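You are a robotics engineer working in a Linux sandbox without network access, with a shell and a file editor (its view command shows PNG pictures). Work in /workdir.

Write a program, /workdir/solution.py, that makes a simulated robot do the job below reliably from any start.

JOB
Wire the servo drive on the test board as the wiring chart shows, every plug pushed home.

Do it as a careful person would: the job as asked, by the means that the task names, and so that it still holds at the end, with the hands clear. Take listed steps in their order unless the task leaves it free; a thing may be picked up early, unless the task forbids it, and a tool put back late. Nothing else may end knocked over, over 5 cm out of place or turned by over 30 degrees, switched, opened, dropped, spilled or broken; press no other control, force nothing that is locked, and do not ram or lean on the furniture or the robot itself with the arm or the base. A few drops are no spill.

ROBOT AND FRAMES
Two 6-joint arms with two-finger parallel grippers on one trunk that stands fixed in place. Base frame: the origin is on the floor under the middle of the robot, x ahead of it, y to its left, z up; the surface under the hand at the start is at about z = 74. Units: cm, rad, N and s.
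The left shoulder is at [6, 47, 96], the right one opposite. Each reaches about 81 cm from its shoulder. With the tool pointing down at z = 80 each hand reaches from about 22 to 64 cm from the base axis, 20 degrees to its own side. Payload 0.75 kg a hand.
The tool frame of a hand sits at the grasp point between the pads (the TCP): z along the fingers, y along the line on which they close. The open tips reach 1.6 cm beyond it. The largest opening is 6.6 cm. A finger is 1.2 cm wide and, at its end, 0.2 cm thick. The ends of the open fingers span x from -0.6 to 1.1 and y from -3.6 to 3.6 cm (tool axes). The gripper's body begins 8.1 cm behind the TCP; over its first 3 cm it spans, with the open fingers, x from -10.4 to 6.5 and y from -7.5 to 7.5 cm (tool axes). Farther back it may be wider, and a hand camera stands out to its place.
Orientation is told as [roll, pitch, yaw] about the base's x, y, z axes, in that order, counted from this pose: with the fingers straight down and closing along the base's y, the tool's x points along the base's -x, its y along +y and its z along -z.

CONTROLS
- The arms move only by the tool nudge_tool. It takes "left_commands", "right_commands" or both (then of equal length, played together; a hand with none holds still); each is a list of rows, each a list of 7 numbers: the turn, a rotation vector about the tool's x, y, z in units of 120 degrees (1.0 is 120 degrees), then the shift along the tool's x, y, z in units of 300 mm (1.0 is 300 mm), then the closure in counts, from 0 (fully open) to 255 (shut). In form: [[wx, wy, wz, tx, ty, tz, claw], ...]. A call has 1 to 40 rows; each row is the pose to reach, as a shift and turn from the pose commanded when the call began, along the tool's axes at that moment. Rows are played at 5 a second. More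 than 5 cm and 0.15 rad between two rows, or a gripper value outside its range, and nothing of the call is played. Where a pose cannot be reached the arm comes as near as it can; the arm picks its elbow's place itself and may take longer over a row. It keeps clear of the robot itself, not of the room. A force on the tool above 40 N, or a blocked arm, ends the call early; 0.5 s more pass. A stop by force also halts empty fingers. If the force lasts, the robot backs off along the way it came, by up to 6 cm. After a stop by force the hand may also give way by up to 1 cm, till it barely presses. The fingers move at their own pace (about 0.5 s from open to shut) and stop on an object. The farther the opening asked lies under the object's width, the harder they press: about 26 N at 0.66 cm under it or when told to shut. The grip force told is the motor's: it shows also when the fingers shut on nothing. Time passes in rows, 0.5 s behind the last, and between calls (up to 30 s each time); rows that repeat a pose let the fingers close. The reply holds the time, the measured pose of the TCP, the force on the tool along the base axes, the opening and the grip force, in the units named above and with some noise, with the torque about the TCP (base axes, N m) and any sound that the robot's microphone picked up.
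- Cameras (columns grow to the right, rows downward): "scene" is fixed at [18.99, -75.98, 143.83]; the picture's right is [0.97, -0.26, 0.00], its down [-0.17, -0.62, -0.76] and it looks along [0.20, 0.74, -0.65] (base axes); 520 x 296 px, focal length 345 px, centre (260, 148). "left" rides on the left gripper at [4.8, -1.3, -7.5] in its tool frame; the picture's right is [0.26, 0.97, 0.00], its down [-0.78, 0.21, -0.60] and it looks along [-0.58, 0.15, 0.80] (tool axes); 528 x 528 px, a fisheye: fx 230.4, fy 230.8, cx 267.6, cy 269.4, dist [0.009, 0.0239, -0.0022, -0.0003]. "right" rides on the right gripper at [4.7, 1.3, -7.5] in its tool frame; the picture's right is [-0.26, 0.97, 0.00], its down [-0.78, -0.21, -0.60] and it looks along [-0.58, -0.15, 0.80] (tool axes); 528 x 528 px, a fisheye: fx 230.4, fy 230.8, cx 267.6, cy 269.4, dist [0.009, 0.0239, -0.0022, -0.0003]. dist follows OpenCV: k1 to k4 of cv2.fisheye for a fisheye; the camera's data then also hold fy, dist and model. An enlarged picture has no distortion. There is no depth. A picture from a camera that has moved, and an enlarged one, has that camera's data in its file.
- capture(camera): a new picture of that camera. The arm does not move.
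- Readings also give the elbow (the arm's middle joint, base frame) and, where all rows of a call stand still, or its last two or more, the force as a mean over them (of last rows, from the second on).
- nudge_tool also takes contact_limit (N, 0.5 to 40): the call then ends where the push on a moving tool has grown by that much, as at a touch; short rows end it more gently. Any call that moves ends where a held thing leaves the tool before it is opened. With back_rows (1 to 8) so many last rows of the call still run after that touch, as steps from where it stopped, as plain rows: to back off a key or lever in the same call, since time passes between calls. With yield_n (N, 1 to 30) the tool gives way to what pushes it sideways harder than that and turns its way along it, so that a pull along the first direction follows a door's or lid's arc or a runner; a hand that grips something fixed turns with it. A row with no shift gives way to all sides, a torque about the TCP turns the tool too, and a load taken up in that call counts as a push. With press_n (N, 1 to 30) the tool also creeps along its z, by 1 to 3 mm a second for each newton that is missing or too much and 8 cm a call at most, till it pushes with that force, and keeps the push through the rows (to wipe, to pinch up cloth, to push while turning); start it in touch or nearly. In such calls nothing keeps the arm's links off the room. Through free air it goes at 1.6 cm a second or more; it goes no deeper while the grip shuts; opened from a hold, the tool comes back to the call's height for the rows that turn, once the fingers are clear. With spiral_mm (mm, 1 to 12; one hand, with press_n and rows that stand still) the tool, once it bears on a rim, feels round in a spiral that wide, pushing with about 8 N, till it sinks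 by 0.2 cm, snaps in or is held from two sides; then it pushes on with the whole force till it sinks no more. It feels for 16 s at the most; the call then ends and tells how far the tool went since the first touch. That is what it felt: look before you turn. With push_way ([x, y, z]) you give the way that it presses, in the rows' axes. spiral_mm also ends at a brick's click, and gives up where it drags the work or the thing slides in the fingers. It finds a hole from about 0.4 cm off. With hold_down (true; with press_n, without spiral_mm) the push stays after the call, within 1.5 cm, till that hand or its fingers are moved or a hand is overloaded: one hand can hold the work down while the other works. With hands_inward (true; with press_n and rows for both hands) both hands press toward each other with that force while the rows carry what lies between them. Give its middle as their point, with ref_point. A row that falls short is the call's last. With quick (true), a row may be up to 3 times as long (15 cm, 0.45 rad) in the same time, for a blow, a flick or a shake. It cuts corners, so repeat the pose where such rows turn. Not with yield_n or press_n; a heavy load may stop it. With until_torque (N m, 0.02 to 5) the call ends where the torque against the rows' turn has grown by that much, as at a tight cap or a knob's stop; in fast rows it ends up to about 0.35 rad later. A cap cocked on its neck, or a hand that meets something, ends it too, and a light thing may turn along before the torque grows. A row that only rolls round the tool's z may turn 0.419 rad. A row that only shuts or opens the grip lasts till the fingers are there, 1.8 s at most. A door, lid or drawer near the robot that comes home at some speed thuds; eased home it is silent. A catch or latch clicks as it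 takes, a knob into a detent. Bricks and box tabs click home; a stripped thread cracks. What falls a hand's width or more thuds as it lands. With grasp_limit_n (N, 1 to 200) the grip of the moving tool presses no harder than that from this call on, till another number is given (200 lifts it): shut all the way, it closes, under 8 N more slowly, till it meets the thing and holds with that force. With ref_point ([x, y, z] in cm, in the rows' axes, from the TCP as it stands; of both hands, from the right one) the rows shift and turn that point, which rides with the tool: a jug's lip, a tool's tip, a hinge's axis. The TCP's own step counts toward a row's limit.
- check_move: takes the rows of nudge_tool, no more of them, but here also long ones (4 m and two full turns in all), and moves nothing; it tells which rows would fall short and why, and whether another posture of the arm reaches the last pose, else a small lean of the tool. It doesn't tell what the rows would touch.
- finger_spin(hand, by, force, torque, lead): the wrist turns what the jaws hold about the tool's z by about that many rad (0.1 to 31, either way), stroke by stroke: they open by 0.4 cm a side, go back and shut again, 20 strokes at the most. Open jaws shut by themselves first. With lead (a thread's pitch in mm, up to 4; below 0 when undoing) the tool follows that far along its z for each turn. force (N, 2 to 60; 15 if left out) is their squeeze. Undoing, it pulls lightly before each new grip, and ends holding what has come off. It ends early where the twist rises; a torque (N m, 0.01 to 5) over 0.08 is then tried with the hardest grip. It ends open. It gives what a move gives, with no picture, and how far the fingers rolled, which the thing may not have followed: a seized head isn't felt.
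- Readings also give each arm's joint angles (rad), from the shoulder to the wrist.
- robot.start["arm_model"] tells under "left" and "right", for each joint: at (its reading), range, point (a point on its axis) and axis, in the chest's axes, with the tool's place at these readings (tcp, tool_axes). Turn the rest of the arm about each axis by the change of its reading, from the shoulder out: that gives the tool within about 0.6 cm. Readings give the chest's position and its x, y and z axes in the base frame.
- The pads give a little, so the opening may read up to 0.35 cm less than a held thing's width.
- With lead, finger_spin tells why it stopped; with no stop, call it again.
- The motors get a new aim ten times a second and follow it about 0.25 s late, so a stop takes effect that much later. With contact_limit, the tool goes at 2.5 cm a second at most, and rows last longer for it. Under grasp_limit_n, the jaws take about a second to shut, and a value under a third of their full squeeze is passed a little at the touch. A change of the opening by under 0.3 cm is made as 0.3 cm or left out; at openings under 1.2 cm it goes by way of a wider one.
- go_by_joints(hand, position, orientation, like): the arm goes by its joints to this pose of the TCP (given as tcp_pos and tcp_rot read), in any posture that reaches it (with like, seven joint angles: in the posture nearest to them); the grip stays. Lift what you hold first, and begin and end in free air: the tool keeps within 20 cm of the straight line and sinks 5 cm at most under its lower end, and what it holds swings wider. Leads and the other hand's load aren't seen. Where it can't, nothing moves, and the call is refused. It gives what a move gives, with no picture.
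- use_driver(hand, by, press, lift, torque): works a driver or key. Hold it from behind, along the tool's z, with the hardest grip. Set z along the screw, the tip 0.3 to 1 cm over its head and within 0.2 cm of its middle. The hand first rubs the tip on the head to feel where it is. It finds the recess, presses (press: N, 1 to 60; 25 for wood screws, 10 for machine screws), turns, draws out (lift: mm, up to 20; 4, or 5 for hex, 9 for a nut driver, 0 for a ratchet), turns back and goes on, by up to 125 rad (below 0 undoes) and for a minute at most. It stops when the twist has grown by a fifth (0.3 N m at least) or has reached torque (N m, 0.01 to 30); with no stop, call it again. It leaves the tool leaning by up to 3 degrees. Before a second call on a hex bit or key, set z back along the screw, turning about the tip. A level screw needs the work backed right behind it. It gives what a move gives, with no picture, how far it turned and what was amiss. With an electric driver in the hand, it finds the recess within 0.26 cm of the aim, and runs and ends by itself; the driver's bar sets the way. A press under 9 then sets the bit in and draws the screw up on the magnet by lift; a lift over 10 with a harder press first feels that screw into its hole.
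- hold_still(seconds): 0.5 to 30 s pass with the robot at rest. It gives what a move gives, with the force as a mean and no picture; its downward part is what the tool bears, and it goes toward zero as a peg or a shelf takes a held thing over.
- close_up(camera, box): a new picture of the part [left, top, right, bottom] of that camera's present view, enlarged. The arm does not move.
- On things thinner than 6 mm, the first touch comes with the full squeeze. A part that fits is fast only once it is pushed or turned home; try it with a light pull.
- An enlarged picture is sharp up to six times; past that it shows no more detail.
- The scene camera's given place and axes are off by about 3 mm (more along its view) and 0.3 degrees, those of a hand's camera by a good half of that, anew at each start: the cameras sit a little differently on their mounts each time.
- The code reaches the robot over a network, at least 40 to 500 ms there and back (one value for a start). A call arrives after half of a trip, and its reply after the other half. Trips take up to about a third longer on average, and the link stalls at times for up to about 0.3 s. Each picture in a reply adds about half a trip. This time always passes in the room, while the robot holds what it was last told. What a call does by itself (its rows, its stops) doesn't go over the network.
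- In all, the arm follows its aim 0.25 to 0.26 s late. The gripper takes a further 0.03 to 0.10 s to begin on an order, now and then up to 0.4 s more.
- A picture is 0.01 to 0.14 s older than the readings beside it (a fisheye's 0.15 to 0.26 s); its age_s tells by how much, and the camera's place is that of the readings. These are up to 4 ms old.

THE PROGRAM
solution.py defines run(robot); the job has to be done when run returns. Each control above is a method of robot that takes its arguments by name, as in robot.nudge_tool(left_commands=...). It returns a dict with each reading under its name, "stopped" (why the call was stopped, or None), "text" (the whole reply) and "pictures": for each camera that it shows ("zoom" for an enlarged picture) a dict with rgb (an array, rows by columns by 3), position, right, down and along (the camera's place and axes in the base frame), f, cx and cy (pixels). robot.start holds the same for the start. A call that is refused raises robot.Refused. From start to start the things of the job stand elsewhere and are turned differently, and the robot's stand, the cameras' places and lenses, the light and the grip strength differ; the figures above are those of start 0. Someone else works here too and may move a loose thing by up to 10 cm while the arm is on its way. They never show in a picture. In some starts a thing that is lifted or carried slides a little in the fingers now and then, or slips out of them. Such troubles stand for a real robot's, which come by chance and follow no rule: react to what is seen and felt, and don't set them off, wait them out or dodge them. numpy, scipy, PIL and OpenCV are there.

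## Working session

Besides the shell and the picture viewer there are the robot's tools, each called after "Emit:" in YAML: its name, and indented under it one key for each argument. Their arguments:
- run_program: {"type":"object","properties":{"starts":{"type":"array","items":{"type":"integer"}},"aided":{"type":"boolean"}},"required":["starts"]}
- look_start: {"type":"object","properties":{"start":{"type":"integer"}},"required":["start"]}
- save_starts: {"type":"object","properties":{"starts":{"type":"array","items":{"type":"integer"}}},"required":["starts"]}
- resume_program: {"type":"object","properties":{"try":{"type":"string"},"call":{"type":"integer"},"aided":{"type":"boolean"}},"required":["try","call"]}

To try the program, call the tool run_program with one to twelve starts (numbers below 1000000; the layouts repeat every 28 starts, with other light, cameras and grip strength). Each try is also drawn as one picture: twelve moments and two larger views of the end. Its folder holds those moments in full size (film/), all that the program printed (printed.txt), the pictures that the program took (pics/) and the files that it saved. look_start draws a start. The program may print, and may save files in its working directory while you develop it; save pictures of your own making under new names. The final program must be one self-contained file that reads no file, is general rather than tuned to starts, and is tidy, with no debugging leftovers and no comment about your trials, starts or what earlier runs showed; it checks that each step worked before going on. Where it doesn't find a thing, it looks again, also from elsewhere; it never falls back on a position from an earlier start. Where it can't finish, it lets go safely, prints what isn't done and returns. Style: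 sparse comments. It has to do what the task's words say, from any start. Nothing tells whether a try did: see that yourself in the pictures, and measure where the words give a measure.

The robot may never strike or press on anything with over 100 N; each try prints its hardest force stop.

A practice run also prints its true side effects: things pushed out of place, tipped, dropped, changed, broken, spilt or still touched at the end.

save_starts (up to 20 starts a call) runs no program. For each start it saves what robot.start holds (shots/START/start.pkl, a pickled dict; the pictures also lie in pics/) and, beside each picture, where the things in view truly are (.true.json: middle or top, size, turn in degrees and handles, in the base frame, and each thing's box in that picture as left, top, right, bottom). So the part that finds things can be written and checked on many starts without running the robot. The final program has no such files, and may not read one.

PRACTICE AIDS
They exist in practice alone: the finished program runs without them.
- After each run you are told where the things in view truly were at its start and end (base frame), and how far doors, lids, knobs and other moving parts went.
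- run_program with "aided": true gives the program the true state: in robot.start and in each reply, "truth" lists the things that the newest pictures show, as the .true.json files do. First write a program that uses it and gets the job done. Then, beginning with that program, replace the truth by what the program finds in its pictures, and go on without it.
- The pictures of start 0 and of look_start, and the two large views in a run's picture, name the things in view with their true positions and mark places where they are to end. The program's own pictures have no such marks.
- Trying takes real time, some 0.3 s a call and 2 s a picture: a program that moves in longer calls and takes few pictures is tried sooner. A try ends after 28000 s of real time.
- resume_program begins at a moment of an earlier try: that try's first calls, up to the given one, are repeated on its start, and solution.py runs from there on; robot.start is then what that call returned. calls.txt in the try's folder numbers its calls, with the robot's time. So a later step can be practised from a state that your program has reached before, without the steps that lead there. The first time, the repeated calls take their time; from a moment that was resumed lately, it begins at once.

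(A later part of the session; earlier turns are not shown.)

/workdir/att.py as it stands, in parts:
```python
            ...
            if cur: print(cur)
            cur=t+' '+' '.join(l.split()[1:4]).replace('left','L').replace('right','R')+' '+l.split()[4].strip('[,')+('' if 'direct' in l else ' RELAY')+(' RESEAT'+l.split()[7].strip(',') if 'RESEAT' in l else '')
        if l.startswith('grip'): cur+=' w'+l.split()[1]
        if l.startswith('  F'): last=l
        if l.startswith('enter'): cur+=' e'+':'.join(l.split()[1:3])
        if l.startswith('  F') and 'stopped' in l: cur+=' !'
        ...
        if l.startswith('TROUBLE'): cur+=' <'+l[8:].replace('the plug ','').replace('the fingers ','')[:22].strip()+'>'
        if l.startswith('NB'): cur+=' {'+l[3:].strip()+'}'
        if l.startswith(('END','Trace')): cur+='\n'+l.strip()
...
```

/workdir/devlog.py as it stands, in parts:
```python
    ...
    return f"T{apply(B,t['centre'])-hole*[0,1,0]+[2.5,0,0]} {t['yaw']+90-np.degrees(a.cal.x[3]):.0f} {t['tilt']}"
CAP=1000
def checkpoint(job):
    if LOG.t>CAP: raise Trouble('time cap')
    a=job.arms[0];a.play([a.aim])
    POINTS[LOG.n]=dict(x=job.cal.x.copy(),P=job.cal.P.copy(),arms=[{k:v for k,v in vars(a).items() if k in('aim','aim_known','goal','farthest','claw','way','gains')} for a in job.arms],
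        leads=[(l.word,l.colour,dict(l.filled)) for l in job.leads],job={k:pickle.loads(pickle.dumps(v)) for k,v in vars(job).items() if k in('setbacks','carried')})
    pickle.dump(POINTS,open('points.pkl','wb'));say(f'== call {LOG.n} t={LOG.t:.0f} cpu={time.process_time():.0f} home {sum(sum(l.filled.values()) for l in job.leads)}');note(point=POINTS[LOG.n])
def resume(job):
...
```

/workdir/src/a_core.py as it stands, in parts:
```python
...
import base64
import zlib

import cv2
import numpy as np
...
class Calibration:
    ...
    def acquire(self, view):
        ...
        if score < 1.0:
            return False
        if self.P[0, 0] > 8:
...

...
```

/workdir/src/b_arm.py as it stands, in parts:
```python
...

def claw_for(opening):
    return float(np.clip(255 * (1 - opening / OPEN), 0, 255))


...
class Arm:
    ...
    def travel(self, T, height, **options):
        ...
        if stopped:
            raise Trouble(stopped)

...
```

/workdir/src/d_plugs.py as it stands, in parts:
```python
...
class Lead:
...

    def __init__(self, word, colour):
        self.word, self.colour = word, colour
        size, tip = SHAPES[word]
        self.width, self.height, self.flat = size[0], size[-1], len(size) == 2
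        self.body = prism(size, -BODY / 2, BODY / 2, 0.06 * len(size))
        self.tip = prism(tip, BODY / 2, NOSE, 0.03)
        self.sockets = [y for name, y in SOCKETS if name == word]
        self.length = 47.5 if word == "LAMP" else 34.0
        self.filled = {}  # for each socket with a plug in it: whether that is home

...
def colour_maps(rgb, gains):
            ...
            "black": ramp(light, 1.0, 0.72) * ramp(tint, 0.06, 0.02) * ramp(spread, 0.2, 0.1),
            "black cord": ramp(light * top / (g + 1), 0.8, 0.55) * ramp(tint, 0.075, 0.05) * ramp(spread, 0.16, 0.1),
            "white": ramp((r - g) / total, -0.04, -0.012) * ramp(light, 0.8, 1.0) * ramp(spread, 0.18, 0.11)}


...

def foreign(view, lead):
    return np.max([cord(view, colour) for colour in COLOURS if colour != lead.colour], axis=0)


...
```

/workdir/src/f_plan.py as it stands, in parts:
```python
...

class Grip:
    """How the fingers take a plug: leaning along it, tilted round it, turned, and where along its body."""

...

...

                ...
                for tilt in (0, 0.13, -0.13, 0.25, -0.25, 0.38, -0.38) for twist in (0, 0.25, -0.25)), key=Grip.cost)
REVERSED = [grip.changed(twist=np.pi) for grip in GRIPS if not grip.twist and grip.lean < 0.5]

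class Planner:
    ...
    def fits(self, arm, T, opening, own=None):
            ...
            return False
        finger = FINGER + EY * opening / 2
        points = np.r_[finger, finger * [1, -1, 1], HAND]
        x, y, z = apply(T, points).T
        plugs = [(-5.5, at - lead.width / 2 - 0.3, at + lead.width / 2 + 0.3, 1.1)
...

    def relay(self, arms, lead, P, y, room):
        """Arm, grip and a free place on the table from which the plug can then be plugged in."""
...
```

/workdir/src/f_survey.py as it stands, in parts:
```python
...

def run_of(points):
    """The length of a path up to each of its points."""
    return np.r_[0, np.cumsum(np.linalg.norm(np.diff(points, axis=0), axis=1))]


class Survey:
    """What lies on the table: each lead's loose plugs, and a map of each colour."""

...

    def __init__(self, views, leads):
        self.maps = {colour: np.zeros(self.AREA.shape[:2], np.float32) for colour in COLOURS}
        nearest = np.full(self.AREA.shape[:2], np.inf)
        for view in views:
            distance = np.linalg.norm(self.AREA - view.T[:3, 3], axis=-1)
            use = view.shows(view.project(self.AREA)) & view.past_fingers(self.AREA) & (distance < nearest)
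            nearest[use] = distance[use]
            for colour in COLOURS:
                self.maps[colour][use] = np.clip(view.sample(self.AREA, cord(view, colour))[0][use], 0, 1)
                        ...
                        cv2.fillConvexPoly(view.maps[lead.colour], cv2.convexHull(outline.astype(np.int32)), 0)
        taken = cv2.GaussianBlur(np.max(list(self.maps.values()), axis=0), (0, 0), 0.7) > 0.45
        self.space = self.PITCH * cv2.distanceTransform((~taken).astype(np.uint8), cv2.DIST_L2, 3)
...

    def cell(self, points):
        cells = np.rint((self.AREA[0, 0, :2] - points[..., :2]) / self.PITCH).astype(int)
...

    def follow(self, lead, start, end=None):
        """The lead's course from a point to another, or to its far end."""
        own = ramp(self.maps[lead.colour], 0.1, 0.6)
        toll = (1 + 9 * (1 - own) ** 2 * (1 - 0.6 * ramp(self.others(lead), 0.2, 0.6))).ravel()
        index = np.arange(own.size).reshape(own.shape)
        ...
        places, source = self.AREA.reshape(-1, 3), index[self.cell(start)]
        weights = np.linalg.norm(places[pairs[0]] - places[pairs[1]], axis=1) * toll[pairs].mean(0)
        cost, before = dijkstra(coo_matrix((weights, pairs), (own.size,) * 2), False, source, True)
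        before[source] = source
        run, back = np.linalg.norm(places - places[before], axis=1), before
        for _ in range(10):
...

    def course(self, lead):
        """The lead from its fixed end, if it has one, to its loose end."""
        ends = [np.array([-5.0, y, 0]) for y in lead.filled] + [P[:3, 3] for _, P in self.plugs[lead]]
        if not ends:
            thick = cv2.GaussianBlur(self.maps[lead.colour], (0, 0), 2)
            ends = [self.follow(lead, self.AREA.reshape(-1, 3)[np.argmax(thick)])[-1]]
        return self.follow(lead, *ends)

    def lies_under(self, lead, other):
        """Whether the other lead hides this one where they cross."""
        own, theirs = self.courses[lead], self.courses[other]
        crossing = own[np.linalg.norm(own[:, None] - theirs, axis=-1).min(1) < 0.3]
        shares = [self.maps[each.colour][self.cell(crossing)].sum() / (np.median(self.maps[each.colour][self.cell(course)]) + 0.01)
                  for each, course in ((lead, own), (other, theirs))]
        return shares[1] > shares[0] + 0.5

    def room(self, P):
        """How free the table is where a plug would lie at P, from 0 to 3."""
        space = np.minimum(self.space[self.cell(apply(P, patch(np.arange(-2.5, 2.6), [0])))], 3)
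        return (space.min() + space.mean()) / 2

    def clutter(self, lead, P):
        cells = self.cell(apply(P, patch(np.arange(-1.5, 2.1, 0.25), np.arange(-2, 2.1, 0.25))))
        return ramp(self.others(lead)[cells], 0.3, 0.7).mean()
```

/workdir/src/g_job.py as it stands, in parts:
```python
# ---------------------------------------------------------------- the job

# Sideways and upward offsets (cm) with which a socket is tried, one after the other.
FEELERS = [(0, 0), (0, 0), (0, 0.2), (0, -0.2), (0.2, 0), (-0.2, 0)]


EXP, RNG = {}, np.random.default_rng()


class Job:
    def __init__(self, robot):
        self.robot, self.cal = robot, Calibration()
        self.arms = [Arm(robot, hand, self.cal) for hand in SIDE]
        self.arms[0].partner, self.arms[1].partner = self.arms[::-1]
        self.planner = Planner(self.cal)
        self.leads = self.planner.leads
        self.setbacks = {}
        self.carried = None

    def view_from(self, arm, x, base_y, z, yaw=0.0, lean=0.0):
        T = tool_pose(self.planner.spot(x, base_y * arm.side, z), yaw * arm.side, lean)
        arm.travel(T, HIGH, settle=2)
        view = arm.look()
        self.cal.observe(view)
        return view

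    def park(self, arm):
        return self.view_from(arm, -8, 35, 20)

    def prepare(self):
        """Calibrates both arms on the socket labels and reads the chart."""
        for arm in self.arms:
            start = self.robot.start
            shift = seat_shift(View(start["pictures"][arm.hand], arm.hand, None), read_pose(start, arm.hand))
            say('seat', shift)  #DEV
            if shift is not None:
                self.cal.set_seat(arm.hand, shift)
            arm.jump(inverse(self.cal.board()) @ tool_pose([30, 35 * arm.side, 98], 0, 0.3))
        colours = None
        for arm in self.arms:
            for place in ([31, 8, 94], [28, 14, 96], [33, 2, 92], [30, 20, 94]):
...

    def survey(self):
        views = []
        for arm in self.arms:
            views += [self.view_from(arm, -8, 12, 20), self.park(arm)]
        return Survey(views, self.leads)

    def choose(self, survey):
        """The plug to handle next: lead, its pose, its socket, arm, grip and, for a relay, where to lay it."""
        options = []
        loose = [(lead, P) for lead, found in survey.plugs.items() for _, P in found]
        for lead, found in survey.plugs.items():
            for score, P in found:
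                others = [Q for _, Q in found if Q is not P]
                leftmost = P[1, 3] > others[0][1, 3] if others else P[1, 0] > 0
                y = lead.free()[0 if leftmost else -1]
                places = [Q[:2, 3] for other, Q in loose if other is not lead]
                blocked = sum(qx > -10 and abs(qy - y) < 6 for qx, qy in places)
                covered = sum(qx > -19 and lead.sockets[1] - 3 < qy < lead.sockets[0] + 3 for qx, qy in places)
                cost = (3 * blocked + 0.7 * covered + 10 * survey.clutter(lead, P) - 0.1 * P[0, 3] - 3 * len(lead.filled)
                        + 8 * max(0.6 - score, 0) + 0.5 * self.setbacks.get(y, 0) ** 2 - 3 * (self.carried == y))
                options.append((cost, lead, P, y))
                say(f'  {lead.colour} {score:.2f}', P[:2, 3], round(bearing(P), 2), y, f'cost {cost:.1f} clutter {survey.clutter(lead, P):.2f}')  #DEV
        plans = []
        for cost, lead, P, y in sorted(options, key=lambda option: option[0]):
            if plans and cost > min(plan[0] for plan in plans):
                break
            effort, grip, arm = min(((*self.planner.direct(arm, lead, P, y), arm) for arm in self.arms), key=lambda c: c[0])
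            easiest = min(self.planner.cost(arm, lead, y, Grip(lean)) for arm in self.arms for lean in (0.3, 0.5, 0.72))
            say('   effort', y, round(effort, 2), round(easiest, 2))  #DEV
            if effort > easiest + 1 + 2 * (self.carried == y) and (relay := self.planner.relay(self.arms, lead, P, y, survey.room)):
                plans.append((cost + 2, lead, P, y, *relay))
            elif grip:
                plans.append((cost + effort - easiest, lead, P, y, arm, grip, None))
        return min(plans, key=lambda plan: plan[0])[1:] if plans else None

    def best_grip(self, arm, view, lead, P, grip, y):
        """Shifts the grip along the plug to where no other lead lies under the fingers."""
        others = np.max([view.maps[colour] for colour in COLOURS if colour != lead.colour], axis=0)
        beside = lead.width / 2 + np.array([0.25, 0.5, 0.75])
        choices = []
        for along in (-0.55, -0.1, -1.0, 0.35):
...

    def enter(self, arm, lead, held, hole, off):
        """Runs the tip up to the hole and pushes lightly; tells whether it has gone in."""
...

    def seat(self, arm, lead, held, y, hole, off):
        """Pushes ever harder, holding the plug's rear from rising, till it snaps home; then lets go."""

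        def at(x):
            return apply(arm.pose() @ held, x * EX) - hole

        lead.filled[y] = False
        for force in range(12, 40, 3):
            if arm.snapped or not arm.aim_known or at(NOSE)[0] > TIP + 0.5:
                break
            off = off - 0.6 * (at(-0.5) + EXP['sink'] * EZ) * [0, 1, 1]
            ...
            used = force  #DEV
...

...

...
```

View /workdir/v/a.png

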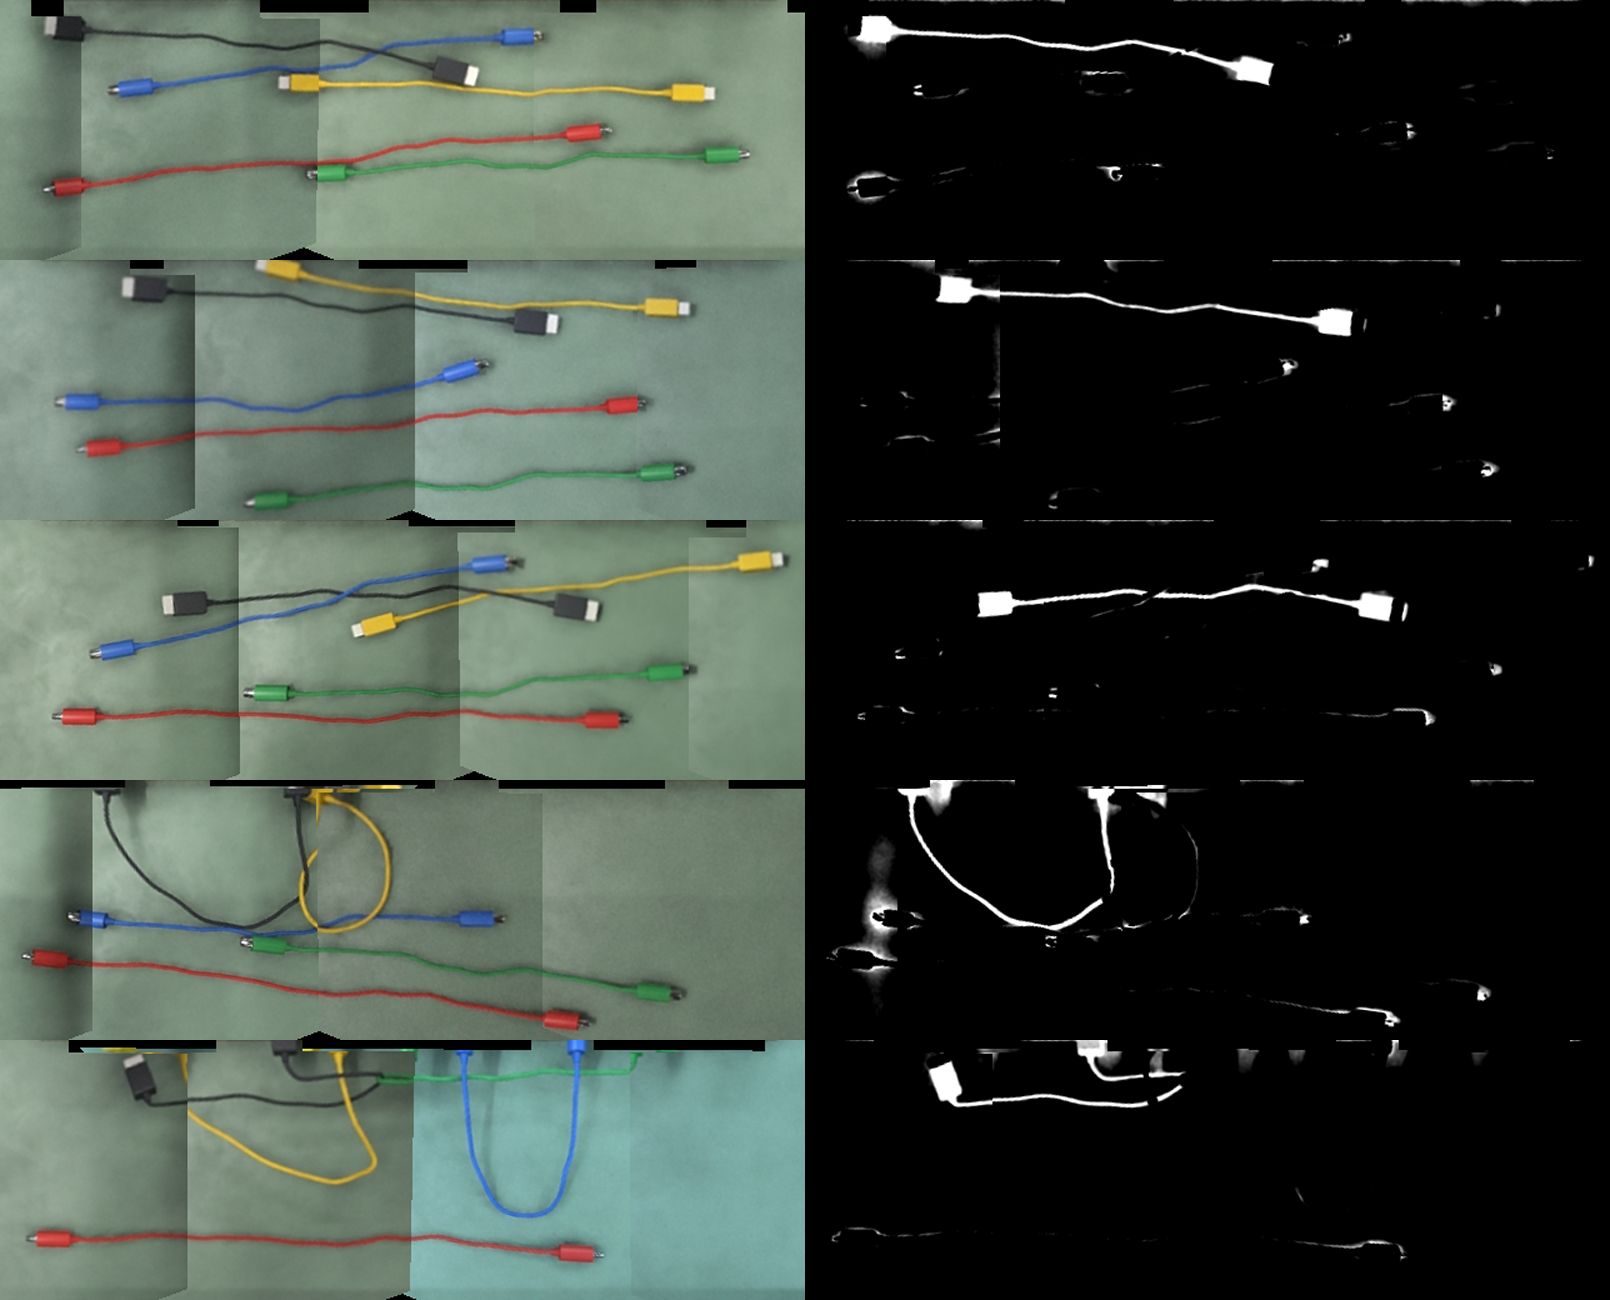

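```bash
cd /workdir && python3 - <<'E'
def sub(f,a,b):
    s=open(f).read();assert s.count(a)==1,(f,a,s.count(a));open(f,'w').write(s.replace(a,b))
f='src/d_plugs.py'
sub(f,'ramp(light * top / (g + 1), 0.8, 0.55)','ramp(light * top / (g + 1), 0.72, 0.5)')
sub(f,'''    def __init__(self, word, colour):
        self.word, self.colour = word, colour
        size, tip = SHAPES[word]
''','''    def __init__(self, word, colour, on_edge=False):
        self.word, self.colour = word, colour
        size, tip = (part[::-1] if on_edge else part for part in SHAPES[word])
''')
sub(f,'''        self.sockets = [y for name, y in SOCKETS if name == word]
        self.length = 47.5 if word == "LAMP" else 34.0
''','''        self.sockets = sorted((y for name, y in SOCKETS if name == word), key=abs, reverse=True)
        self.side = np.sign(self.sockets[0])
        self.span = 51.0 if word == "LAMP" else 37.5  # from the middle of one plug to that of the other
''')
sub(f,'''def foreign(view, lead):
    return np.max([cord(view, colour) for colour in COLOURS if colour != lead.colour], axis=0)
''','''def share_of(view, leads, points):
    """The share of these points that shows any of these leads."""
    seen = [view.sample(points[None], cord(view, lead.colour))[0] for lead in leads]
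    return ramp(np.max(seen, axis=0), 0.35, 0.7).mean() if leads else 0.0
''')
sub('src/a_core.py','import zlib\n','import zlib\nfrom collections import Counter\n')
sub('src/b_arm.py','''def claw_for(''','''class Entangled(Trouble):
    """Another lead is in the way."""


def claw_for(''')
sub('src/b_arm.py','            raise Trouble(stopped)','            raise Entangled(stopped)')

f='src/f_plan.py'
s=open(f).read()
s=s.replace('''        finger = FINGER + EY * opening / 2
        points = np.r_[finger, finger * [1, -1, 1], HAND]
''','''        points = hand_points(opening)
''').replace('''class Grip:''','''def hand_points(opening):
    finger = FINGER + EY * opening / 2
    return np.r_[finger, finger * [1, -1, 1], HAND]


class Grip:''')
a=s.index('    def relay(')
s=s[:a]+'''    def can_lay(self, arm, lead, T):
        return arm.near(T) and self.fits(arm, T, lead.width + 1.3) and arm.reaches(shifted(T, 9 * EZ))

    def relay(self, arms, lead, P, y, places):
        """Arm, grip and one of these places on the table from which the plug can then be plugged in."""
        costs = {(arm, grip): self.cost(arm, lead, y, grip) for arm in arms for grip in PLAIN}
        takers = [(arm, [grip for grip in PLAIN if costs[arm, grip] < min(costs.values()) + 0.4]) for arm in arms]
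        givers = {}
        for grip in GRIPS + REVERSED:
            for arm in arms:
                kind = (arm, grip.lean, grip.twist > 3)
                if kind not in givers and arm.near(P) and self.can_take(arm, lead, P, grip):
                    givers[kind] = (arm, grip)
        for Q in places if givers else ():
            if any(all(self.direct(arm, lead, shifted(Q, -EY * arm.side * spare), y, grips)[1] for spare in (3, 0))
                   for arm, grips in takers if grips):
                for arm, grip in givers.values():
                    if self.can_lay(arm, lead, Q @ grip.offset(lead)):
                        return arm, grip, Q
        return None

    def towing(self, arms, pulls):
        """Arm, pose for pinching the cord and shift, for the first of these pulls that can be made."""
        for point, yaw, shift in pulls:
            options = [(arm, tool_pose([*point[:2], TABLE + 1.6 * np.cos(lean) + np.sin(lean)], yaw + flip, lean))
                       for lean in (0.15, 0.45) for flip in (0, np.pi) for arm in arms]
            for arm, T in sorted(options, key=lambda option: option[0].extension(option[1]) + 8 * abs(heading(option[1]))):
                if abs(heading(T)) < 2 and all(
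                        self.fits(arm, shifted(T, by), 2.0) for by in (0, 10 * EZ, shift, shift + 10 * EZ, shift / 2 + 2 * EZ)):
                    return arm, T, shift
        return None
'''
s=s.replace('REVERSED = [','PLAIN = [grip for grip in GRIPS if not grip.tilt and not grip.twist]\nREVERSED = [')
open(f,'w').write(s)

f='src/f_survey.py'
s=open(f).read()
s=s.replace('''def run_of(points):
    """The length of a path up to each of its points."""
    return np.r_[0, np.cumsum(np.linalg.norm(np.diff(points, axis=0), axis=1))]
''','''def distance(a, b):
    return np.linalg.norm((a - b)[..., :2], axis=-1)


def between(value, a, b):
    return (value - a) * (value - b) < 0
''').replace('''            distance = np.linalg.norm(self.AREA - view.T[:3, 3], axis=-1)
            use = view.shows(view.project(self.AREA)) & view.past_fingers(self.AREA) & (distance < nearest)
            nearest[use] = distance[use]
''','''            far = distance(self.AREA, view.T[:3, 3])
            use = view.shows(view.project(self.AREA)) & view.past_fingers(self.AREA) & (far < nearest)
            nearest[use] = far[use]
''').replace('''each lead's loose plugs, and a map of each colour.''','''a map of each colour, and each unfinished lead's loose plugs and course.''')
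s=s.replace('''PITCH)

    def __init__(self, views, leads):
''','''PITCH)
    SPOTS = grid((-7.0, 34.0, TABLE), -EY, -EX, 37, 8, 2.0).reshape(-1, 3)

    def __init__(self, views, leads):
        self.leads = leads
''')
a=s.index('        taken = cv2.Gauss');b=s.index('    def cell(')
s=s[:a]+'''        self.plugs = {}
        for lead in leads:
            if lead.free():
                found = distinct([plug for view in views for plug in find_plugs(view, lead)])
                self.plugs[lead] = [P for score, P in found if score > 0.55][:len(lead.free())]
        self.courses = {lead: self.course(lead) for lead in self.plugs}

'''+s[b:]
s=s.replace('''    def follow(''','''    def space(self, lead):
        """For each cell, how far away the nearest other lead is."""
        free = cv2.GaussianBlur(self.others(lead), (0, 0), 0.7) < 0.4
        return self.PITCH * cv2.distanceTransform(free.astype(np.uint8), cv2.DIST_L2, 3)

    def follow(''')
s=s.replace('np.linalg.norm(places[pairs[0]] - places[pairs[1]], axis=1) *','distance(*places[pairs]) *').replace('np.linalg.norm(places - places[before], axis=1), before','distance(places, places[before]), before')
s=s.replace('(1 - 0.6 * ramp(self.others(lead), 0.2, 0.6))','(1 - 0.5 * ramp(self.others(lead), 0.2, 0.6))')
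a=s.index('    def course(')
s=s[:a]+'''    def course(self, lead):
        """The lead's course, toward the end that is to be plugged in next."""
        ends = [np.array([-5.0, y, 0]) for y in lead.filled] + [P[:3, 3] for P in self.plugs[lead]]
        if not ends:
            thick = cv2.GaussianBlur(self.maps[lead.colour], (0, 0), 2)
            ends = [self.follow(lead, self.AREA.reshape(-1, 3)[np.argmax(thick)])[-1]]
        course = self.follow(lead, *ends)
        return course if lead.filled or (course[-1, 1] - course[0, 1]) * lead.side > 0 else course[::-1]

    def next_plug(self, lead):
        return next((P for P in self.plugs[lead] if distance(P[:3, 3], self.courses[lead][-1]) < 1.5), None)

    def lies_under(self, lead, other):
        """Whether the other lead hides this one where they cross."""
        own, theirs = self.courses[lead], self.courses[other]
        crossing = self.cell(own[distance(own[:, None], theirs).min(1) < 0.3])
        shares = [self.maps[each.colour][crossing].sum() / (np.median(self.maps[each.colour][self.cell(course)]) + 0.01)
                  for each, course in ((lead, own), (other, theirs))]
        return shares[1] > shares[0] + 0.5

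    def overlaid(self, lead):
        """How many loose leads lie on this one."""
        return sum(self.lies_under(lead, other) for other in self.courses if other is not lead)

    def would_hook(self, lead, y):
        """Whether the way to the socket at y leads back over a fixed lead that this one passes."""
        course = self.courses[lead]
        beside = y + 2 * np.sign(course[-1, 1] - y)
        return abs(course[-1, 1] - y) > 2 and any(
            (between(course[:, 1], beside, course[-1, 1]) & (self.maps[other.colour][self.cell(course)] > 0.4)).any()
            for other in self.leads if other is not lead and other.filled)

    def drawbacks(self, lead, points, y):
        """How badly each point suits a plug that is to go into the socket at y."""
        x, side = points[..., 0], points[..., 1]
        fenced = sum(between(at, y, side + 2.5 * np.sign(side - y)) & (x > -19)
                     for other in self.leads if other is not lead for at in other.filled)
        crowded = 3 - np.minimum(self.space(lead)[self.cell(points)], 3)
        astray = np.maximum(np.abs(x + 15) - 5, 0) + np.maximum(np.abs(side + 2) - 34, 0)
        return 0.6 * astray + 2 * np.minimum(fenced, 2) + crowded + 0.05 * np.abs(side - y)

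    def slack(self, lead, points, used=0.0):
        """Whether the lead is long enough to reach each point, less what is used of it."""
        return np.all([distance(points, plugged(at)[:3, 3]) < lead.span - used - 5 for at in lead.filled], axis=0)

    def places(self, lead, P, y):
        """Poses on the table for a plug that comes from P, the best first."""
        space = self.space(lead)
        costs = self.drawbacks(lead, self.SPOTS, y) + 0.08 * distance(self.SPOTS, P[:3, 3])
        places = []
        for spot, cost in zip(self.SPOTS, np.where(self.slack(lead, self.SPOTS), costs, np.inf)):
            for yaw in np.arange(-3, 4) * np.pi / 6 if cost < np.inf else ():
                Q = lead.lying(*spot[:2], yaw)
                ends = min(space[self.cell(apply(Q, patch([-2.5, 2.5], [0])))].min(), 2)
                places.append((cost + 0.6 * abs(wrap(yaw - bearing(P))) - 0.5 * ends, Q))
        return [Q for _, Q in sorted(places, key=lambda place: place[0])]

    def pulls(self, lead, y, chance):
        """Ways to tow the next plug into the open by its cord: point, direction there and shift; the best first."""
        course, space = self.courses[lead][::-1], self.space(lead)
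        run = np.r_[0, np.cumsum(distance(course[1:], course[:-1]))]
        pulls = []
        for length in np.arange(4.5, min(run[-1] - 4, lead.span - 12), 1.0):
            behind, point, ahead = (course[np.searchsorted(run, length + more)] for more in (-1, 0, 1))
            gap = distance(self.SPOTS, course[0])
            moved = np.maximum(gap - length, 0)
            plug = course[0] + (self.SPOTS - course[0]) * (moved / gap)[:, None]
            costs = (self.drawbacks(lead, plug, y) + 0.8 * np.maximum(5 - moved, 0) + 0.06 * distance(self.SPOTS, point)
                     + 0.08 * length + 3 * max(2 - space[self.cell(point)], 0) + chance.random()
                     + 6 * (self.maps[lead.colour][self.cell(point)] < 0.2))
            costs = np.where(self.slack(lead, self.SPOTS, length) & (distance(self.SPOTS, point) < 26), costs, np.inf)
            yaw = np.arctan2(*(behind - ahead)[1::-1])
            pulls += [(costs[k], point, yaw, (self.SPOTS[k] - point) * [1, 1, 0])
                      for k in np.argsort(costs)[:12] if costs[k] < np.inf]
        return [pull[1:] for pull in sorted(pulls, key=lambda pull: pull[0])]
'''
open(f,'w').write(s)

s=open('src/g_job.py').read()
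prepare=s[s.index('    def prepare('):s.index('    def survey(')]
enter=s[s.index('    def enter('):s.index('    def seat(')]
open('src/g_job.py','w').write('''# ---------------------------------------------------------------- the job

# Sideways and upward offsets (cm) with which a socket is tried, one after the other.
FEELERS = [(0, 0), (0, 0), (0, 0.2), (0, -0.2), (0.2, 0), (-0.2, 0)]
# Inner leads come before those whose loops would lie round them.
ORDER = ["POWER", "SENSOR", "PEDAL", "KEYS", "LAMP"]
PATIENCE = 14


class Job:
    def __init__(self, robot):
        self.robot, self.cal = robot, Calibration()
        self.arms = [Arm(robot, hand, self.cal) for hand in SIDE]
        self.arms[0].partner, self.arms[1].partner = self.arms[::-1]
        self.planner = Planner(self.cal)
        self.leads = self.planner.leads
        self.troubles = (Trouble, robot.Refused)
        self.chance = np.random.default_rng(0)
        # Counted for each socket:
        self.tries, self.misses, self.tows, self.relays, self.turns, self.reseats = (Counter() for _ in range(6))

    # ------------------------------------------------------------ looking

    def look_from(self, arm, T):
        """A placed picture from that pose, and the socket marks that it shows."""
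        arm.travel(T, HIGH, settle=2)
        view = arm.look()
        return view, self.cal.observe(view)

    def view_from(self, arm, x, base_y, z, yaw=0.0, lean=0.0):
        arm.claw = claw_for(OPEN)
        return self.look_from(arm, tool_pose(self.planner.spot(x, base_y * arm.side, z), yaw * arm.side, lean))[0]

    def park(self, arm):
        return self.view_from(arm, -7, 35, 22)

    def clear_for(self, arm):
        """Parks the other arm if it is still out."""
        there = arm.partner.pose()[:3, 3]
        if there[2] < 19 or abs(apply(self.cal.board(), there)[1]) < 30:
            self.park(arm.partner)

    def nearer_arm(self, T):
        arm = min(self.arms, key=lambda arm: arm.extension(T))
        self.clear_for(arm)
        arm.claw = claw_for(OPEN)
        return arm

'''+prepare+'''    def survey(self):
        views = []
        for arm in self.arms:
            self.clear_for(arm)
            views += [self.view_from(arm, -7, 12, 22), self.park(arm)]
        return Survey(views, self.leads)

    def search(self, lead, end):
        """Looks from close by for a plug at the end of a lead's course."""
        T = tool_pose([np.clip(end[0], -20, -4) - 1, end[1], HIGH + 2], 0, 0.25)
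        view, _ = self.look_from(self.nearer_arm(T), T)
        shapes = [lead] + [Lead(lead.word, lead.colour, True)] * lead.flat
        found = distinct([plug for shape in shapes for plug in find_plugs(view, shape)])
        say('NB search', [round(s, 2) for s, _ in found])  #DEV
        return next((lead.lying(*P[:2, 3], bearing(P)) for _, P in found if distance(P[:3, 3], end) < 5), None)

    def examine(self, arm, lead, y, T):
        """The pose of the plug in the socket at y, as seen from T; None if there is none."""
        wide, marks = self.look_from(arm, T)
        view = arm.zoom(wide, [-1.8, y, 0], 60)
        view.maps["black"] = -np.log(cv2.GaussianBlur(grey_of(view), (0, 0), 1.5) + 15)
        P, agreement = fit_plug(view, lead, plugged(y, 0.8), [0.4, 0.03, 0.03, 0, 0.05, 0.04], 0.5, pivot=NOSE)
        hole_shows = (SOCKETS.index((lead.word, y)), 2) in marks
        say('examine', lead.colour, y, lead.filled.get(y), step_between(plugged(y), P), round(agreement, 2), int(hole_shows), true(arm, lead, y * EY))  #DEV
        note(word=lead.word, P=inverse(view.T) @ P, txt=f'{agreement:.2f}', socket=y)  #DEV
        return None if hole_shows or agreement < 0.25 else P

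    def inspect(self):
        """Looks at every plug that counts as home; tells whether they all are."""
        fine = True
        for y, lead in sorted((y, lead) for lead in self.leads for y, home in lead.filled.items() if home):
            for x in (-6, -4):
                T = tool_pose([x, y, HIGH], 0, 0.5)
                P = self.examine(self.nearer_arm(T), lead, y, T)
                if P is not None and apply(P, NOSE * EX)[0] > TIP - 0.22:
                    break
            else:
                say('NB not home', lead.colour, y)  #DEV
                fine = lead.filled[y] = False
        return fine

    # ------------------------------------------------------------ on the table

    def sight(self, view, lead, P):
        """Refines the pose of a plug that lies near P, flat or on its edge."""
        fits = []
        for shape in [lead] + [Lead(lead.word, lead.colour, True)] * (lead.width > 2):
            Q, agreement = fit_plug(view, shape, shape.lying(*P[:2, 3], bearing(P)), [0.5, 0.5, 0.1, 0, 0.03, 0.2], 0.7)
            fits.append((plug_scores(view, shape, Q[None])[0] + 0.5 * agreement - 0.15 * (shape is not lead), Q))
        score, Q = max(fits, key=lambda fit: fit[0])
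        say('close', step_between(P, Q), [round(f[0], 2) for f in fits])  #DEV
        note(word=lead.word, P=inverse(view.T) @ Q, txt=f'{score:.2f}')  #DEV
        if score < 0.45:
            raise Trouble("the plug is not where it was seen")
        return Q

    def clear_grip(self, arm, view, lead, P, grip, y, usable):
        """Shifts the grip along the plug to where no other lead is in the fingers' way."""
        others = [other for other in self.leads if other is not lead]
        across = np.linspace(-1, 1, 7) * lead.width / 2
        beside = lead.width / 2 + np.array([0.25, 0.5, 0.75])
        choices = []
        for along in (-0.55, -0.1, -1.0, 0.35):
            xs = along + np.linspace(-0.8, 0.8, 9)
            on_top = share_of(view, others, apply(P, patch(xs, 0.6 * across) + 0.8 * EZ))
            above = share_of(view, [other for other in others if other.filled],
                             apply(P, patch(along + np.linspace(-0.8, 2.6, 18), 1.4 * across) + 0.8 * EZ))
            next_to = share_of(view, others, apply(P, patch(xs, np.r_[beside, -beside]) - 0.3 * EZ))
            choice = grip.changed(along=along, gap=0.3 * (next_to > 0.08))
            if usable(choice):
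                choices.append((on_top + above + 0.3 * next_to + 0.02 * abs(along + 0.5), on_top + above, choice))
            say('  along', along, np.array([on_top, above, next_to]), usable(choice))  #DEV
        if not choices:
            raise Trouble("the plug is out of reach")
        _, covered, choice = min(choices, key=lambda choice: choice[0])
        if covered > 0.1 + 0.05 * self.tows[y]:
            raise Entangled("another lead lies over the plug")
        return choice

    def pick(self, arm, lead, P, grip, y, direct):
        """Takes the plug that lies near P and lifts it; returns its frame on the tool."""

        def usable(choice):
            return self.planner.can_take(arm, lead, P, choice) and (
                not direct or self.planner.cost(arm, lead, y, choice) < np.inf)

        self.clear_for(arm)
        arm.claw = claw_for(lead.width + grip.play)
        for _ in range(3):
            view, _ = self.look_from(arm, shifted(grip.on(lead, P), 5 * EZ))
            Q = self.sight(view, lead, P)
            moved = step_between(P, Q)
            P = lead.lying(Q[0, 3], Q[1, 3], bearing(Q))
            grip = grip if usable(grip) else next(filter(usable, GRIPS), grip)
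            if np.abs(moved[:2]).max() < 0.8 and abs(moved[5]) < 0.2:
                break
        grip = self.clear_grip(arm, view, lead, P, grip, y, usable)
        T = grip.on(lead, P)
        arm.claw = claw_for(lead.width + grip.play)
        arm.move(shifted(T, 2.5 * EZ), T, shift=1.5)
        say('down', step_between(T, arm.pose()), 'dz', round(arm.pose()[2, 3] - T[2, 3], 2), arm.force(), arm.reply['stopped'])  #DEV
        if arm.reply["stopped"] or arm.pose()[2, 3] - T[2, 3] + grip.gap > 0.9:
            raise Entangled("the fingers came down on something")
        arm.grip(0)
        say('grip', arm.width(), arm.reply['stopped'])  #DEV
        if not lead.height - 0.3 < arm.width() < lead.width + 0.12:
            raise Trouble("the fingers did not close on the plug alone")
        held = inverse(grip.offset(lead))
        held[[0, 2], 3] = apply(inverse(arm.pose()), Q[:3, 3])[[0, 2]]
        back = shifted(T, 1.5 * EZ - 2.5 * P[:3, 0])
        if not self.planner.fits(arm, back, lead.width):
            back = shifted(T, 1.5 * EZ)
        arm.move(shifted(T, 0.7 * EZ), back, shifted(back, 5 * EZ), settle=0)
        self.check_hold(arm, lead)
        return held

    def check_hold(self, arm, lead):
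        if arm.width() < lead.height - 0.4:
            raise Trouble("the plug has slipped out")
        if arm.reply["stopped"]:
            raise Entangled("the hand was stopped")

    def lay_down(self, arm, lead, T):
        arm.travel(shifted(T, 3 * EZ), HIGH - 2, settle=0)
        arm.move(shifted(T, 0.15 * EZ), shift=1.5)
        arm.grip(arm.width() + 1.3)
        arm.move(shifted(T, -1.5 * T[:3, 2]), shifted(T, 6 * EZ - 1.5 * T[:3, 2]), settle=0)

    def put_back(self, arm, lead, held, places):
        """Lays the plug on the first of these places that the arm reaches."""
        T = next((Q @ inverse(held) for Q in places if self.planner.can_lay(arm, lead, Q @ inverse(held))), None)
        if T is None:
            raise Trouble("no place to lay the plug")
        self.lay_down(arm, lead, T)

    def turn_over(self, arm, lead, held, places, y):
        """Lays a plug that stood on its edge onto its broad side."""
        self.turns[y] += 1
        for Q in places:
            T = Q @ rolled(0.95 * (-1) ** self.turns[y] * arm.side) @ inverse(held)
            T = shifted(T, (TABLE - apply(T, hand_points(arm.width() + 1.3))[:, 2].min()) * EZ)
            if self.planner.can_lay(arm, lead, T) and self.cal.joints(arm.hand, T)[4] > 0.2:
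                say('NB turn over', Q[:2, 3], round(bearing(Q), 2))  #DEV
                return self.lay_down(arm, lead, T)
        raise Trouble("no place to turn the plug over")

    def draw_out(self, arm, lead, held, survey):
        """Pulls a lead lengthwise to its own side, so that its far plug comes out from under the others."""
        inner, far = lead.sockets[1] * lead.side, survey.courses[lead][0, 1] * lead.side
        strands = [at * lead.side for other in self.leads for at in other.filled if far - 4 < at * lead.side < inner]
        strands += [inner - 6] * (survey.overlaid(lead) > 0 and far < inner - 6)
        x = np.clip(survey.courses[lead][:, 0].mean(), -20, -10)
        for short in range(0, 20, 2) if strands else ():
            y = lead.side * (max(strands) + 5 + lead.span - short)
            T = frame(turn(EZ * lead.side), [x, y, 2.0]) @ inverse(held)
            if self.planner.fits(arm, T, lead.width):
                say('NB draw', round(y), short)  #DEV
                return arm.travel(T, 2.0)

    def tow(self, survey, lead, y):
        """Pinches the cord and pulls the plug out into the open."""
        self.tows[y] += 1
        self.misses[y] = 0
        plan = self.planner.towing(self.arms, survey.pulls(lead, y, self.chance))
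        if plan is None:
            raise Trouble("the cord is out of reach")
        arm, T, shift = plan
        say('PLAN', lead.colour, y, arm.hand, '[TOW direct', T[:2, 3], round(heading(T), 2), shift[:2], 'end', survey.courses[lead][-1, :2])  #DEV
        self.clear_for(arm)
        arm.claw = claw_for(2.0)
        view, _ = self.look_from(arm, shifted(T, 5 * EZ))
        offsets = np.linspace(-2, 2, 41)
        points = apply(T, patch(np.linspace(-0.3, 1.3, 9), offsets) + 1.3 * EZ)
        seen = view.sample(points[None], cord(view, lead.colour))[0].reshape(9, -1).mean(0)
        best = np.argmax(gaussian_filter1d(seen, 2) - 0.08 * np.abs(offsets))
        if seen[best] < 0.15:
            raise Trouble("the cord is not where it was seen")
        end, T = shifted(T, shift), shifted(T, offsets[best] * T[:3, 1])
        arm.move(shifted(T, 4 * EZ), T, shift=1.5)
        arm.grip(0)
        say('grip', arm.width(), arm.reply['stopped'], offsets[best], seen[best])  #DEV
        if arm.width() < 1.0:
            arm.move(shifted(T, 2 * EZ), shifted(end, 2 * EZ), shifted(end, 0.3 * EZ), shift=1.5)
        self.let_go(arm)

    def let_go(self, arm):
        """Opens the fingers and lifts the hand clear."""
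        if arm.claw == 255:
            arm.grip(arm.width() + 1.2)
        here = arm.pose()
        arm.move(shifted(here, EZ * max(HIGH - here[2, 3], 0)), settle=0)

    # ------------------------------------------------------------ at the sockets

    def in_hand(self, arm, lead, held):
        """Measures where the plug sits in the fingers, against the labels where they show."""
        wide = arm.look()
        marks = self.cal.observe(wide)
        tool = arm.pose()
        view = arm.zoom(wide, apply(tool @ held, 0.3 * EX), 68)
        P, agreement = fit_plug(view, lead, tool @ held, [0.4, 0.06, 0.3, 0.03 * lead.flat, 0.1, 0.03], 0.5, lead.flat)
        say('in hand', step_between(tool @ held, P), round(agreement, 2), len(marks), arm.width())  #DEV
        note(word=lead.word, P=inverse(view.T) @ P, txt=f'{agreement:.2f}', board=P)  #DEV
        # Seen from behind, a pitch looks larger than it is, and a flat plug's tip farther out.
        pitch = step_between(tool @ held, P)[4]
        nose = stepped(P, [NOSE - 0.25 * lead.flat, 0, 0, 0, 0.018 - 0.43 * pitch, 0])
        return inverse(tool) @ stepped(nose, [-NOSE, 0, 0, 0, 0, 0])

    def plug_in(self, arm, lead, taken, y):
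        held, off = taken, np.zeros(3)
        arm.snapped = False
        say('EXP', dict(bias=np.float64(0), sink=np.float64(0)), round(arm.extension(plugged(y) @ inverse(held)), 1))  #DEV
        for number, feeler in enumerate(FEELERS):
            if number < 2:
                arm.move(plugged(y, -2.5, 1.0) @ inverse(held), plugged(y, -2.0) @ inverse(held), shift=1.0, settle=2)
                self.check_hold(arm, lead)
                held = self.in_hand(arm, lead, taken)
            hole = y * EY + np.r_[0, feeler]
            if self.enter(arm, lead, held, hole, off):
                return self.seat(arm, lead, held, y, hole, off)
            arm.move(shifted(arm.pose(), -2.2 * EX), shift=0.6, settle=0)
            self.check_hold(arm, lead)
            arm.regain_aim()
        raise Trouble("the plug does not go in")

'''+enter+'''    def seat(self, arm, lead, held, y, hole, off):
        """Pushes ever harder, keeping the plug straight, till it snaps home; then lets go."""

        def at(x):
            return apply(arm.pose() @ held, x * EX) - hole

        lead.filled[y] = False
        for force in range(12, 40, 3):
            if arm.snapped or not arm.aim_known or at(NOSE)[0] > TIP + 0.6:
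                break
            off = off - 0.6 * at(-0.5) * [0, 1, 1]
            arm.bear(shifted(plugged(hole[1], min(at(NOSE)[0], TIP), hole[2]) @ inverse(held), off), hole, force * EX)
            say(f'  F{force}', at(NOSE), at(-0.5)[1:], np.round(arm.force()), true(arm, lead, hole), extra(arm) or '')  #DEV
            used = force  #DEV
        say('push', locals().get('used', 0), round(at(NOSE)[0], 2), 'SNAP' * arm.snapped)  #DEV
        if arm.aim_known:
            arm.bear(arm.pose(), hole, 0 * EX)
        here = arm.pose()
        arm.grip(lead.width + 1.3)
        arm.move(shifted(here, 2 * EZ - 0.3 * EX), shifted(here, HIGH * EZ - 2 * EX), settle=0)
        lead.filled[y] = arm.snapped

    def reseat(self, lead, y):
        """Takes hold of a plug that stands proud of its socket, sets it straight and pushes it home."""
        self.reseats[y] += 1
        choices = [(self.planner.cost(arm, lead, y, grip) + 0.4 * self.chance.random(), arm, grip)
                   for arm in self.arms for grip in (Grip(lean) for lean in (0.4, 0.5, 0.6, 0.72))]
        _, arm, grip = min(choices, key=lambda choice: choice[0])
        say('PLAN', lead.colour, y, arm.hand, [round(v, 2) for v in vars(grip).values()], 'direct RESEAT')  #DEV
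        held = inverse(rolled(self.planner.pushing(arm, lead, y, grip.offset(lead))[1]) @ grip.offset(lead))
        self.clear_for(arm)
        arm.claw, arm.snapped = claw_for(lead.width + 1.3), False
        P = self.examine(arm, lead, y, plugged(y, -1.0, 4.0) @ inverse(held))
        if P is None:
            del lead.filled[y]
            return
        depth, pitch = apply(P, NOSE * EX)[0], step_between(plugged(y), P)[4] + 0.02 * (not lead.flat)
        T = stepped(frame(np.eye(3), [depth, y, 0]), [0, 0, 0, 0, pitch, 0]) @ plugged(0, 0) @ inverse(held)
        off = np.zeros(3)
        for _ in range(3):
            arm.move(*(shifted(T, off + by) for by in (1.5 * EZ - 0.8 * EX, -0.8 * EX, 0)), shift=0.7)
            miss = (arm.pose() - T)[:3, 3] * [0, 1, 1]
            say('  run', miss, true(arm, lead, y * EY))  #DEV
            if np.abs(miss).max() < 0.08:
                break
            off -= miss
        arm.grip(0)
        say('grip', arm.width(), arm.reply['stopped'], true(arm, lead, y * EY))  #DEV
        if self.reseats[y] % 3 == 0 and not arm.snapped:
            if not arm.move(plugged(y, depth) @ inverse(held), plugged(y, -2.5) @ inverse(held), shift=0.5):
                say('NB pulled out')  #DEV
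                del lead.filled[y]
                return self.deliver(arm, lead, held, y, [lead.lying(-11, y, 0)])
        else:
            arm.move(shifted(plugged(y, depth) @ inverse(held), off))
        self.seat(arm, lead, held, y, y * EY, off)

    def deliver(self, arm, lead, held, y, places):
        """Plugs in what the hand holds before the socket, or else lays it down."""
        try:
            self.plug_in(arm, lead, held, y)
        except self.troubles:
            if y not in lead.filled and arm.width() > 1:
                self.put_back(arm, lead, held, places)
            raise

    # ------------------------------------------------------------ the order of things

    def urgency(self, survey, lead):
        """A lead that is begun comes first, then those that lie on top and in front."""
        tries = sum(self.tries[y] for y in lead.sockets)
        return (12 * len(lead.filled) - 3 * survey.overlaid(lead) - 0.5 * ORDER.index(lead.word)
                + 0.05 * survey.courses[lead][:, 0].mean() - 20 * (tries // 9))

    def advance(self, leads):
        """Brings one plug into its socket, or nearer to that."""
        survey = self.survey()
        lead = max(leads, key=lambda lead: self.urgency(survey, lead))
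        y = lead.free()[0]
        self.tries[y] += 1
        P = survey.next_plug(lead)
        say(' ', [(l.colour, len(survey.plugs[l]), survey.overlaid(l)) for l in leads], survey.courses[lead][-1, :2], survey.would_hook(lead, y))  #DEV
        if P is None:
            P = self.search(lead, survey.courses[lead][-1])
        if P is None or self.misses[y] > 1 or self.tows[y] < 3 and survey.would_hook(lead, y):
            return self.tow(survey, lead, y)
        effort, grip, arm = min(((*self.planner.direct(arm, lead, P, y), arm) for arm in self.arms), key=lambda c: c[0])
        least = min(self.planner.cost(arm, lead, y, grip) for arm in self.arms for grip in PLAIN)
        say('   effort', y, round(effort, 2), round(least, 2))  #DEV
        Q = None
        if effort > least + 1 + self.relays[y]:
            self.relays[y] += 1
            arm, grip, Q = self.planner.relay(self.arms, lead, P, y, survey.places(lead, P, y)) or (arm, grip, None)
        if grip is None:
            return self.tow(survey, lead, y)
        say('PLAN', lead.colour, y, arm.hand, [round(v, 2) for v in vars(grip).values()], 'direct' if Q is None else (Q[:2, 3], round(bearing(Q), 2)))  #DEV
        try:
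            self.handle(survey, arm, lead, P, grip, y, Q)
        except self.troubles as trouble:
            self.misses[y] += 1 + isinstance(trouble, Entangled)
            raise

    def handle(self, survey, arm, lead, P, grip, y, Q):
        """Takes the plug at P to the place Q on the table or, without one, into the socket at y."""
        held = self.pick(arm, lead, P, grip, y, Q is None)
        try:
            if lead.flat and arm.width() < (lead.width + lead.height) / 2 - 0.11:
                return self.turn_over(arm, lead, held, survey.places(lead, P, y), y)
            if Q is not None:
                return self.put_back(arm, lead, held, [Q, *survey.places(lead, Q, y)])
            if not lead.filled:
                self.draw_out(arm, lead, held, survey)
            level = held @ rolled(-self.planner.pushing(arm, lead, y, inverse(held))[1])
            arm.travel(plugged(y, -3.0, 3.0) @ inverse(level), HIGH - 1, settle=0)
        except self.troubles:
            if arm.width() > 1:
                self.put_back(arm, lead, held, [P, *survey.places(lead, P, y)])
            raise
        self.deliver(arm, lead, level, y, survey.places(lead, lead.lying(-12, y, 0), y))

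    def step(self):
        """Does the next thing; tells whether there is more to do."""
        for lead in self.leads:
            for y, home in lead.filled.items():
                if not home and self.reseats[y] < 8:
                    self.reseat(lead, y)
                    return True
        leads = [lead for lead in self.leads if lead.free() and self.tries[lead.free()[0]] < PATIENCE]
        if not leads:
            return not self.inspect()
        self.advance(leads)
        return True

    def work(self):
        for _ in range(90):
            if not checkpoint(self): return  #DEV
            try:
                if not self.step():
                    return
            except self.troubles as trouble:
                say('TROUBLE', trouble)  #DEV
                self.withdraw()

    def withdraw(self):
        for arm in self.arms:
            try:
                self.let_go(arm)
                self.park(arm)
            except self.troubles:
                pass


def run(robot):
    job = Job(robot)
    try:
        job.prepare()
        job.work()
    except job.troubles as trouble:
        print("Stopped:", trouble)
    job.withdraw()
    for lead in job.leads:
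        for y in lead.sockets:
            if not lead.filled.get(y):
                print(f"Not done: the {lead.colour} lead is not home in a {lead.word} socket.")
''')
s=open('devlog.py').read()
s=s.replace("raise Trouble('time cap')","return False").replace("('setbacks','carried')","('tries','misses','tows','relays','turns','reseats','chance')").replace("note(point=POINTS[LOG.n])","note(point=POINTS[LOG.n]);return True").replace('CAP=1000','CAP=1200')
open('devlog.py','w').write(s)
s=open('att.py').read()
s=s.replace("(' RESEAT'+l.split()[7].strip(',') if 'RESEAT' in l else '')","(' RS' if 'RESEAT' in l else '')").replace("' e'+':'.join(l.split()[1:3])","' e'+l.split()[2]").replace("l[3:].strip()+'}'","l[3:].replace('np.float32','').replace('np.float64','').strip()+'}'")
open('att.py','w').write(s)
s=open('sv.py').read()
s=s.replace("for s,P in sv.plugs[l]","for P in sv.plugs[l]")
open('sv.py','w').write(s)
E
python3 build.py devlog.py; cat > sv3.py <<'E'
from sv import *
import sys
class R: start={h+'_tcp_pos':[35,7*s,101] for h,s in S.SIDE.items()}
R.start.update({h+'_tcp_rot':[0,0,0] for h in S.SIDE});R.start.update({h+'_joint angles':[0.9,0.5,0,1,0,1.6,0.9] for h in S.SIDE})
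ims=[]
for a in sys.argv[1:]:
    r,c,col=a.split(':');cal,leads,vs=state(r,int(c));t=time.time();sv=S.Survey(vs[:4],leads)
    pl=S.Planner(cal);pl.leads=leads;arms=[S.Arm(R,h,cal) for h in S.SIDE];l=[l for l in leads if l.colour==col][0];y=l.free()[0]
    plan=pl.towing(arms,sv.pulls(l,y,np.random.default_rng(0)));t1=time.time()-t
    P=sv.next_plug(l);rel=P is not None and pl.relay(arms,l,P,y,sv.places(l,P,y))
    im,px=draw(sv,3,f'{a} y{y} hook {sv.would_hook(l,y)} {t1:.1f}s {time.time()-t:.1f}s {plan and plan[0].hand}')
    if plan: cv2.arrowedLine(im,tuple(map(int,px(plan[1][:3,3]))),tuple(map(int,px(plan[1][:3,3]+plan[2]))),(255,0,255),2)
    if rel: cv2.arrowedLine(im,tuple(map(int,px(rel[2][:3,3]))),tuple(map(int,px(S.apply(rel[2],3*S.EX)))),(0,255,255),2)
    ims.append(im)
mont(ims,2,'v/a.png',0.85)
E
python3 sv3.py 020s0:420:blue 020s4:320:blue 020s10:333:blue 020s10:413:blue 020s3:206:yellow 020s9:157:yellow 020s2:87:yellow 020s5:27:black 020s3:350:yellow 020s16:181:blue
```

```text
(no output)
```

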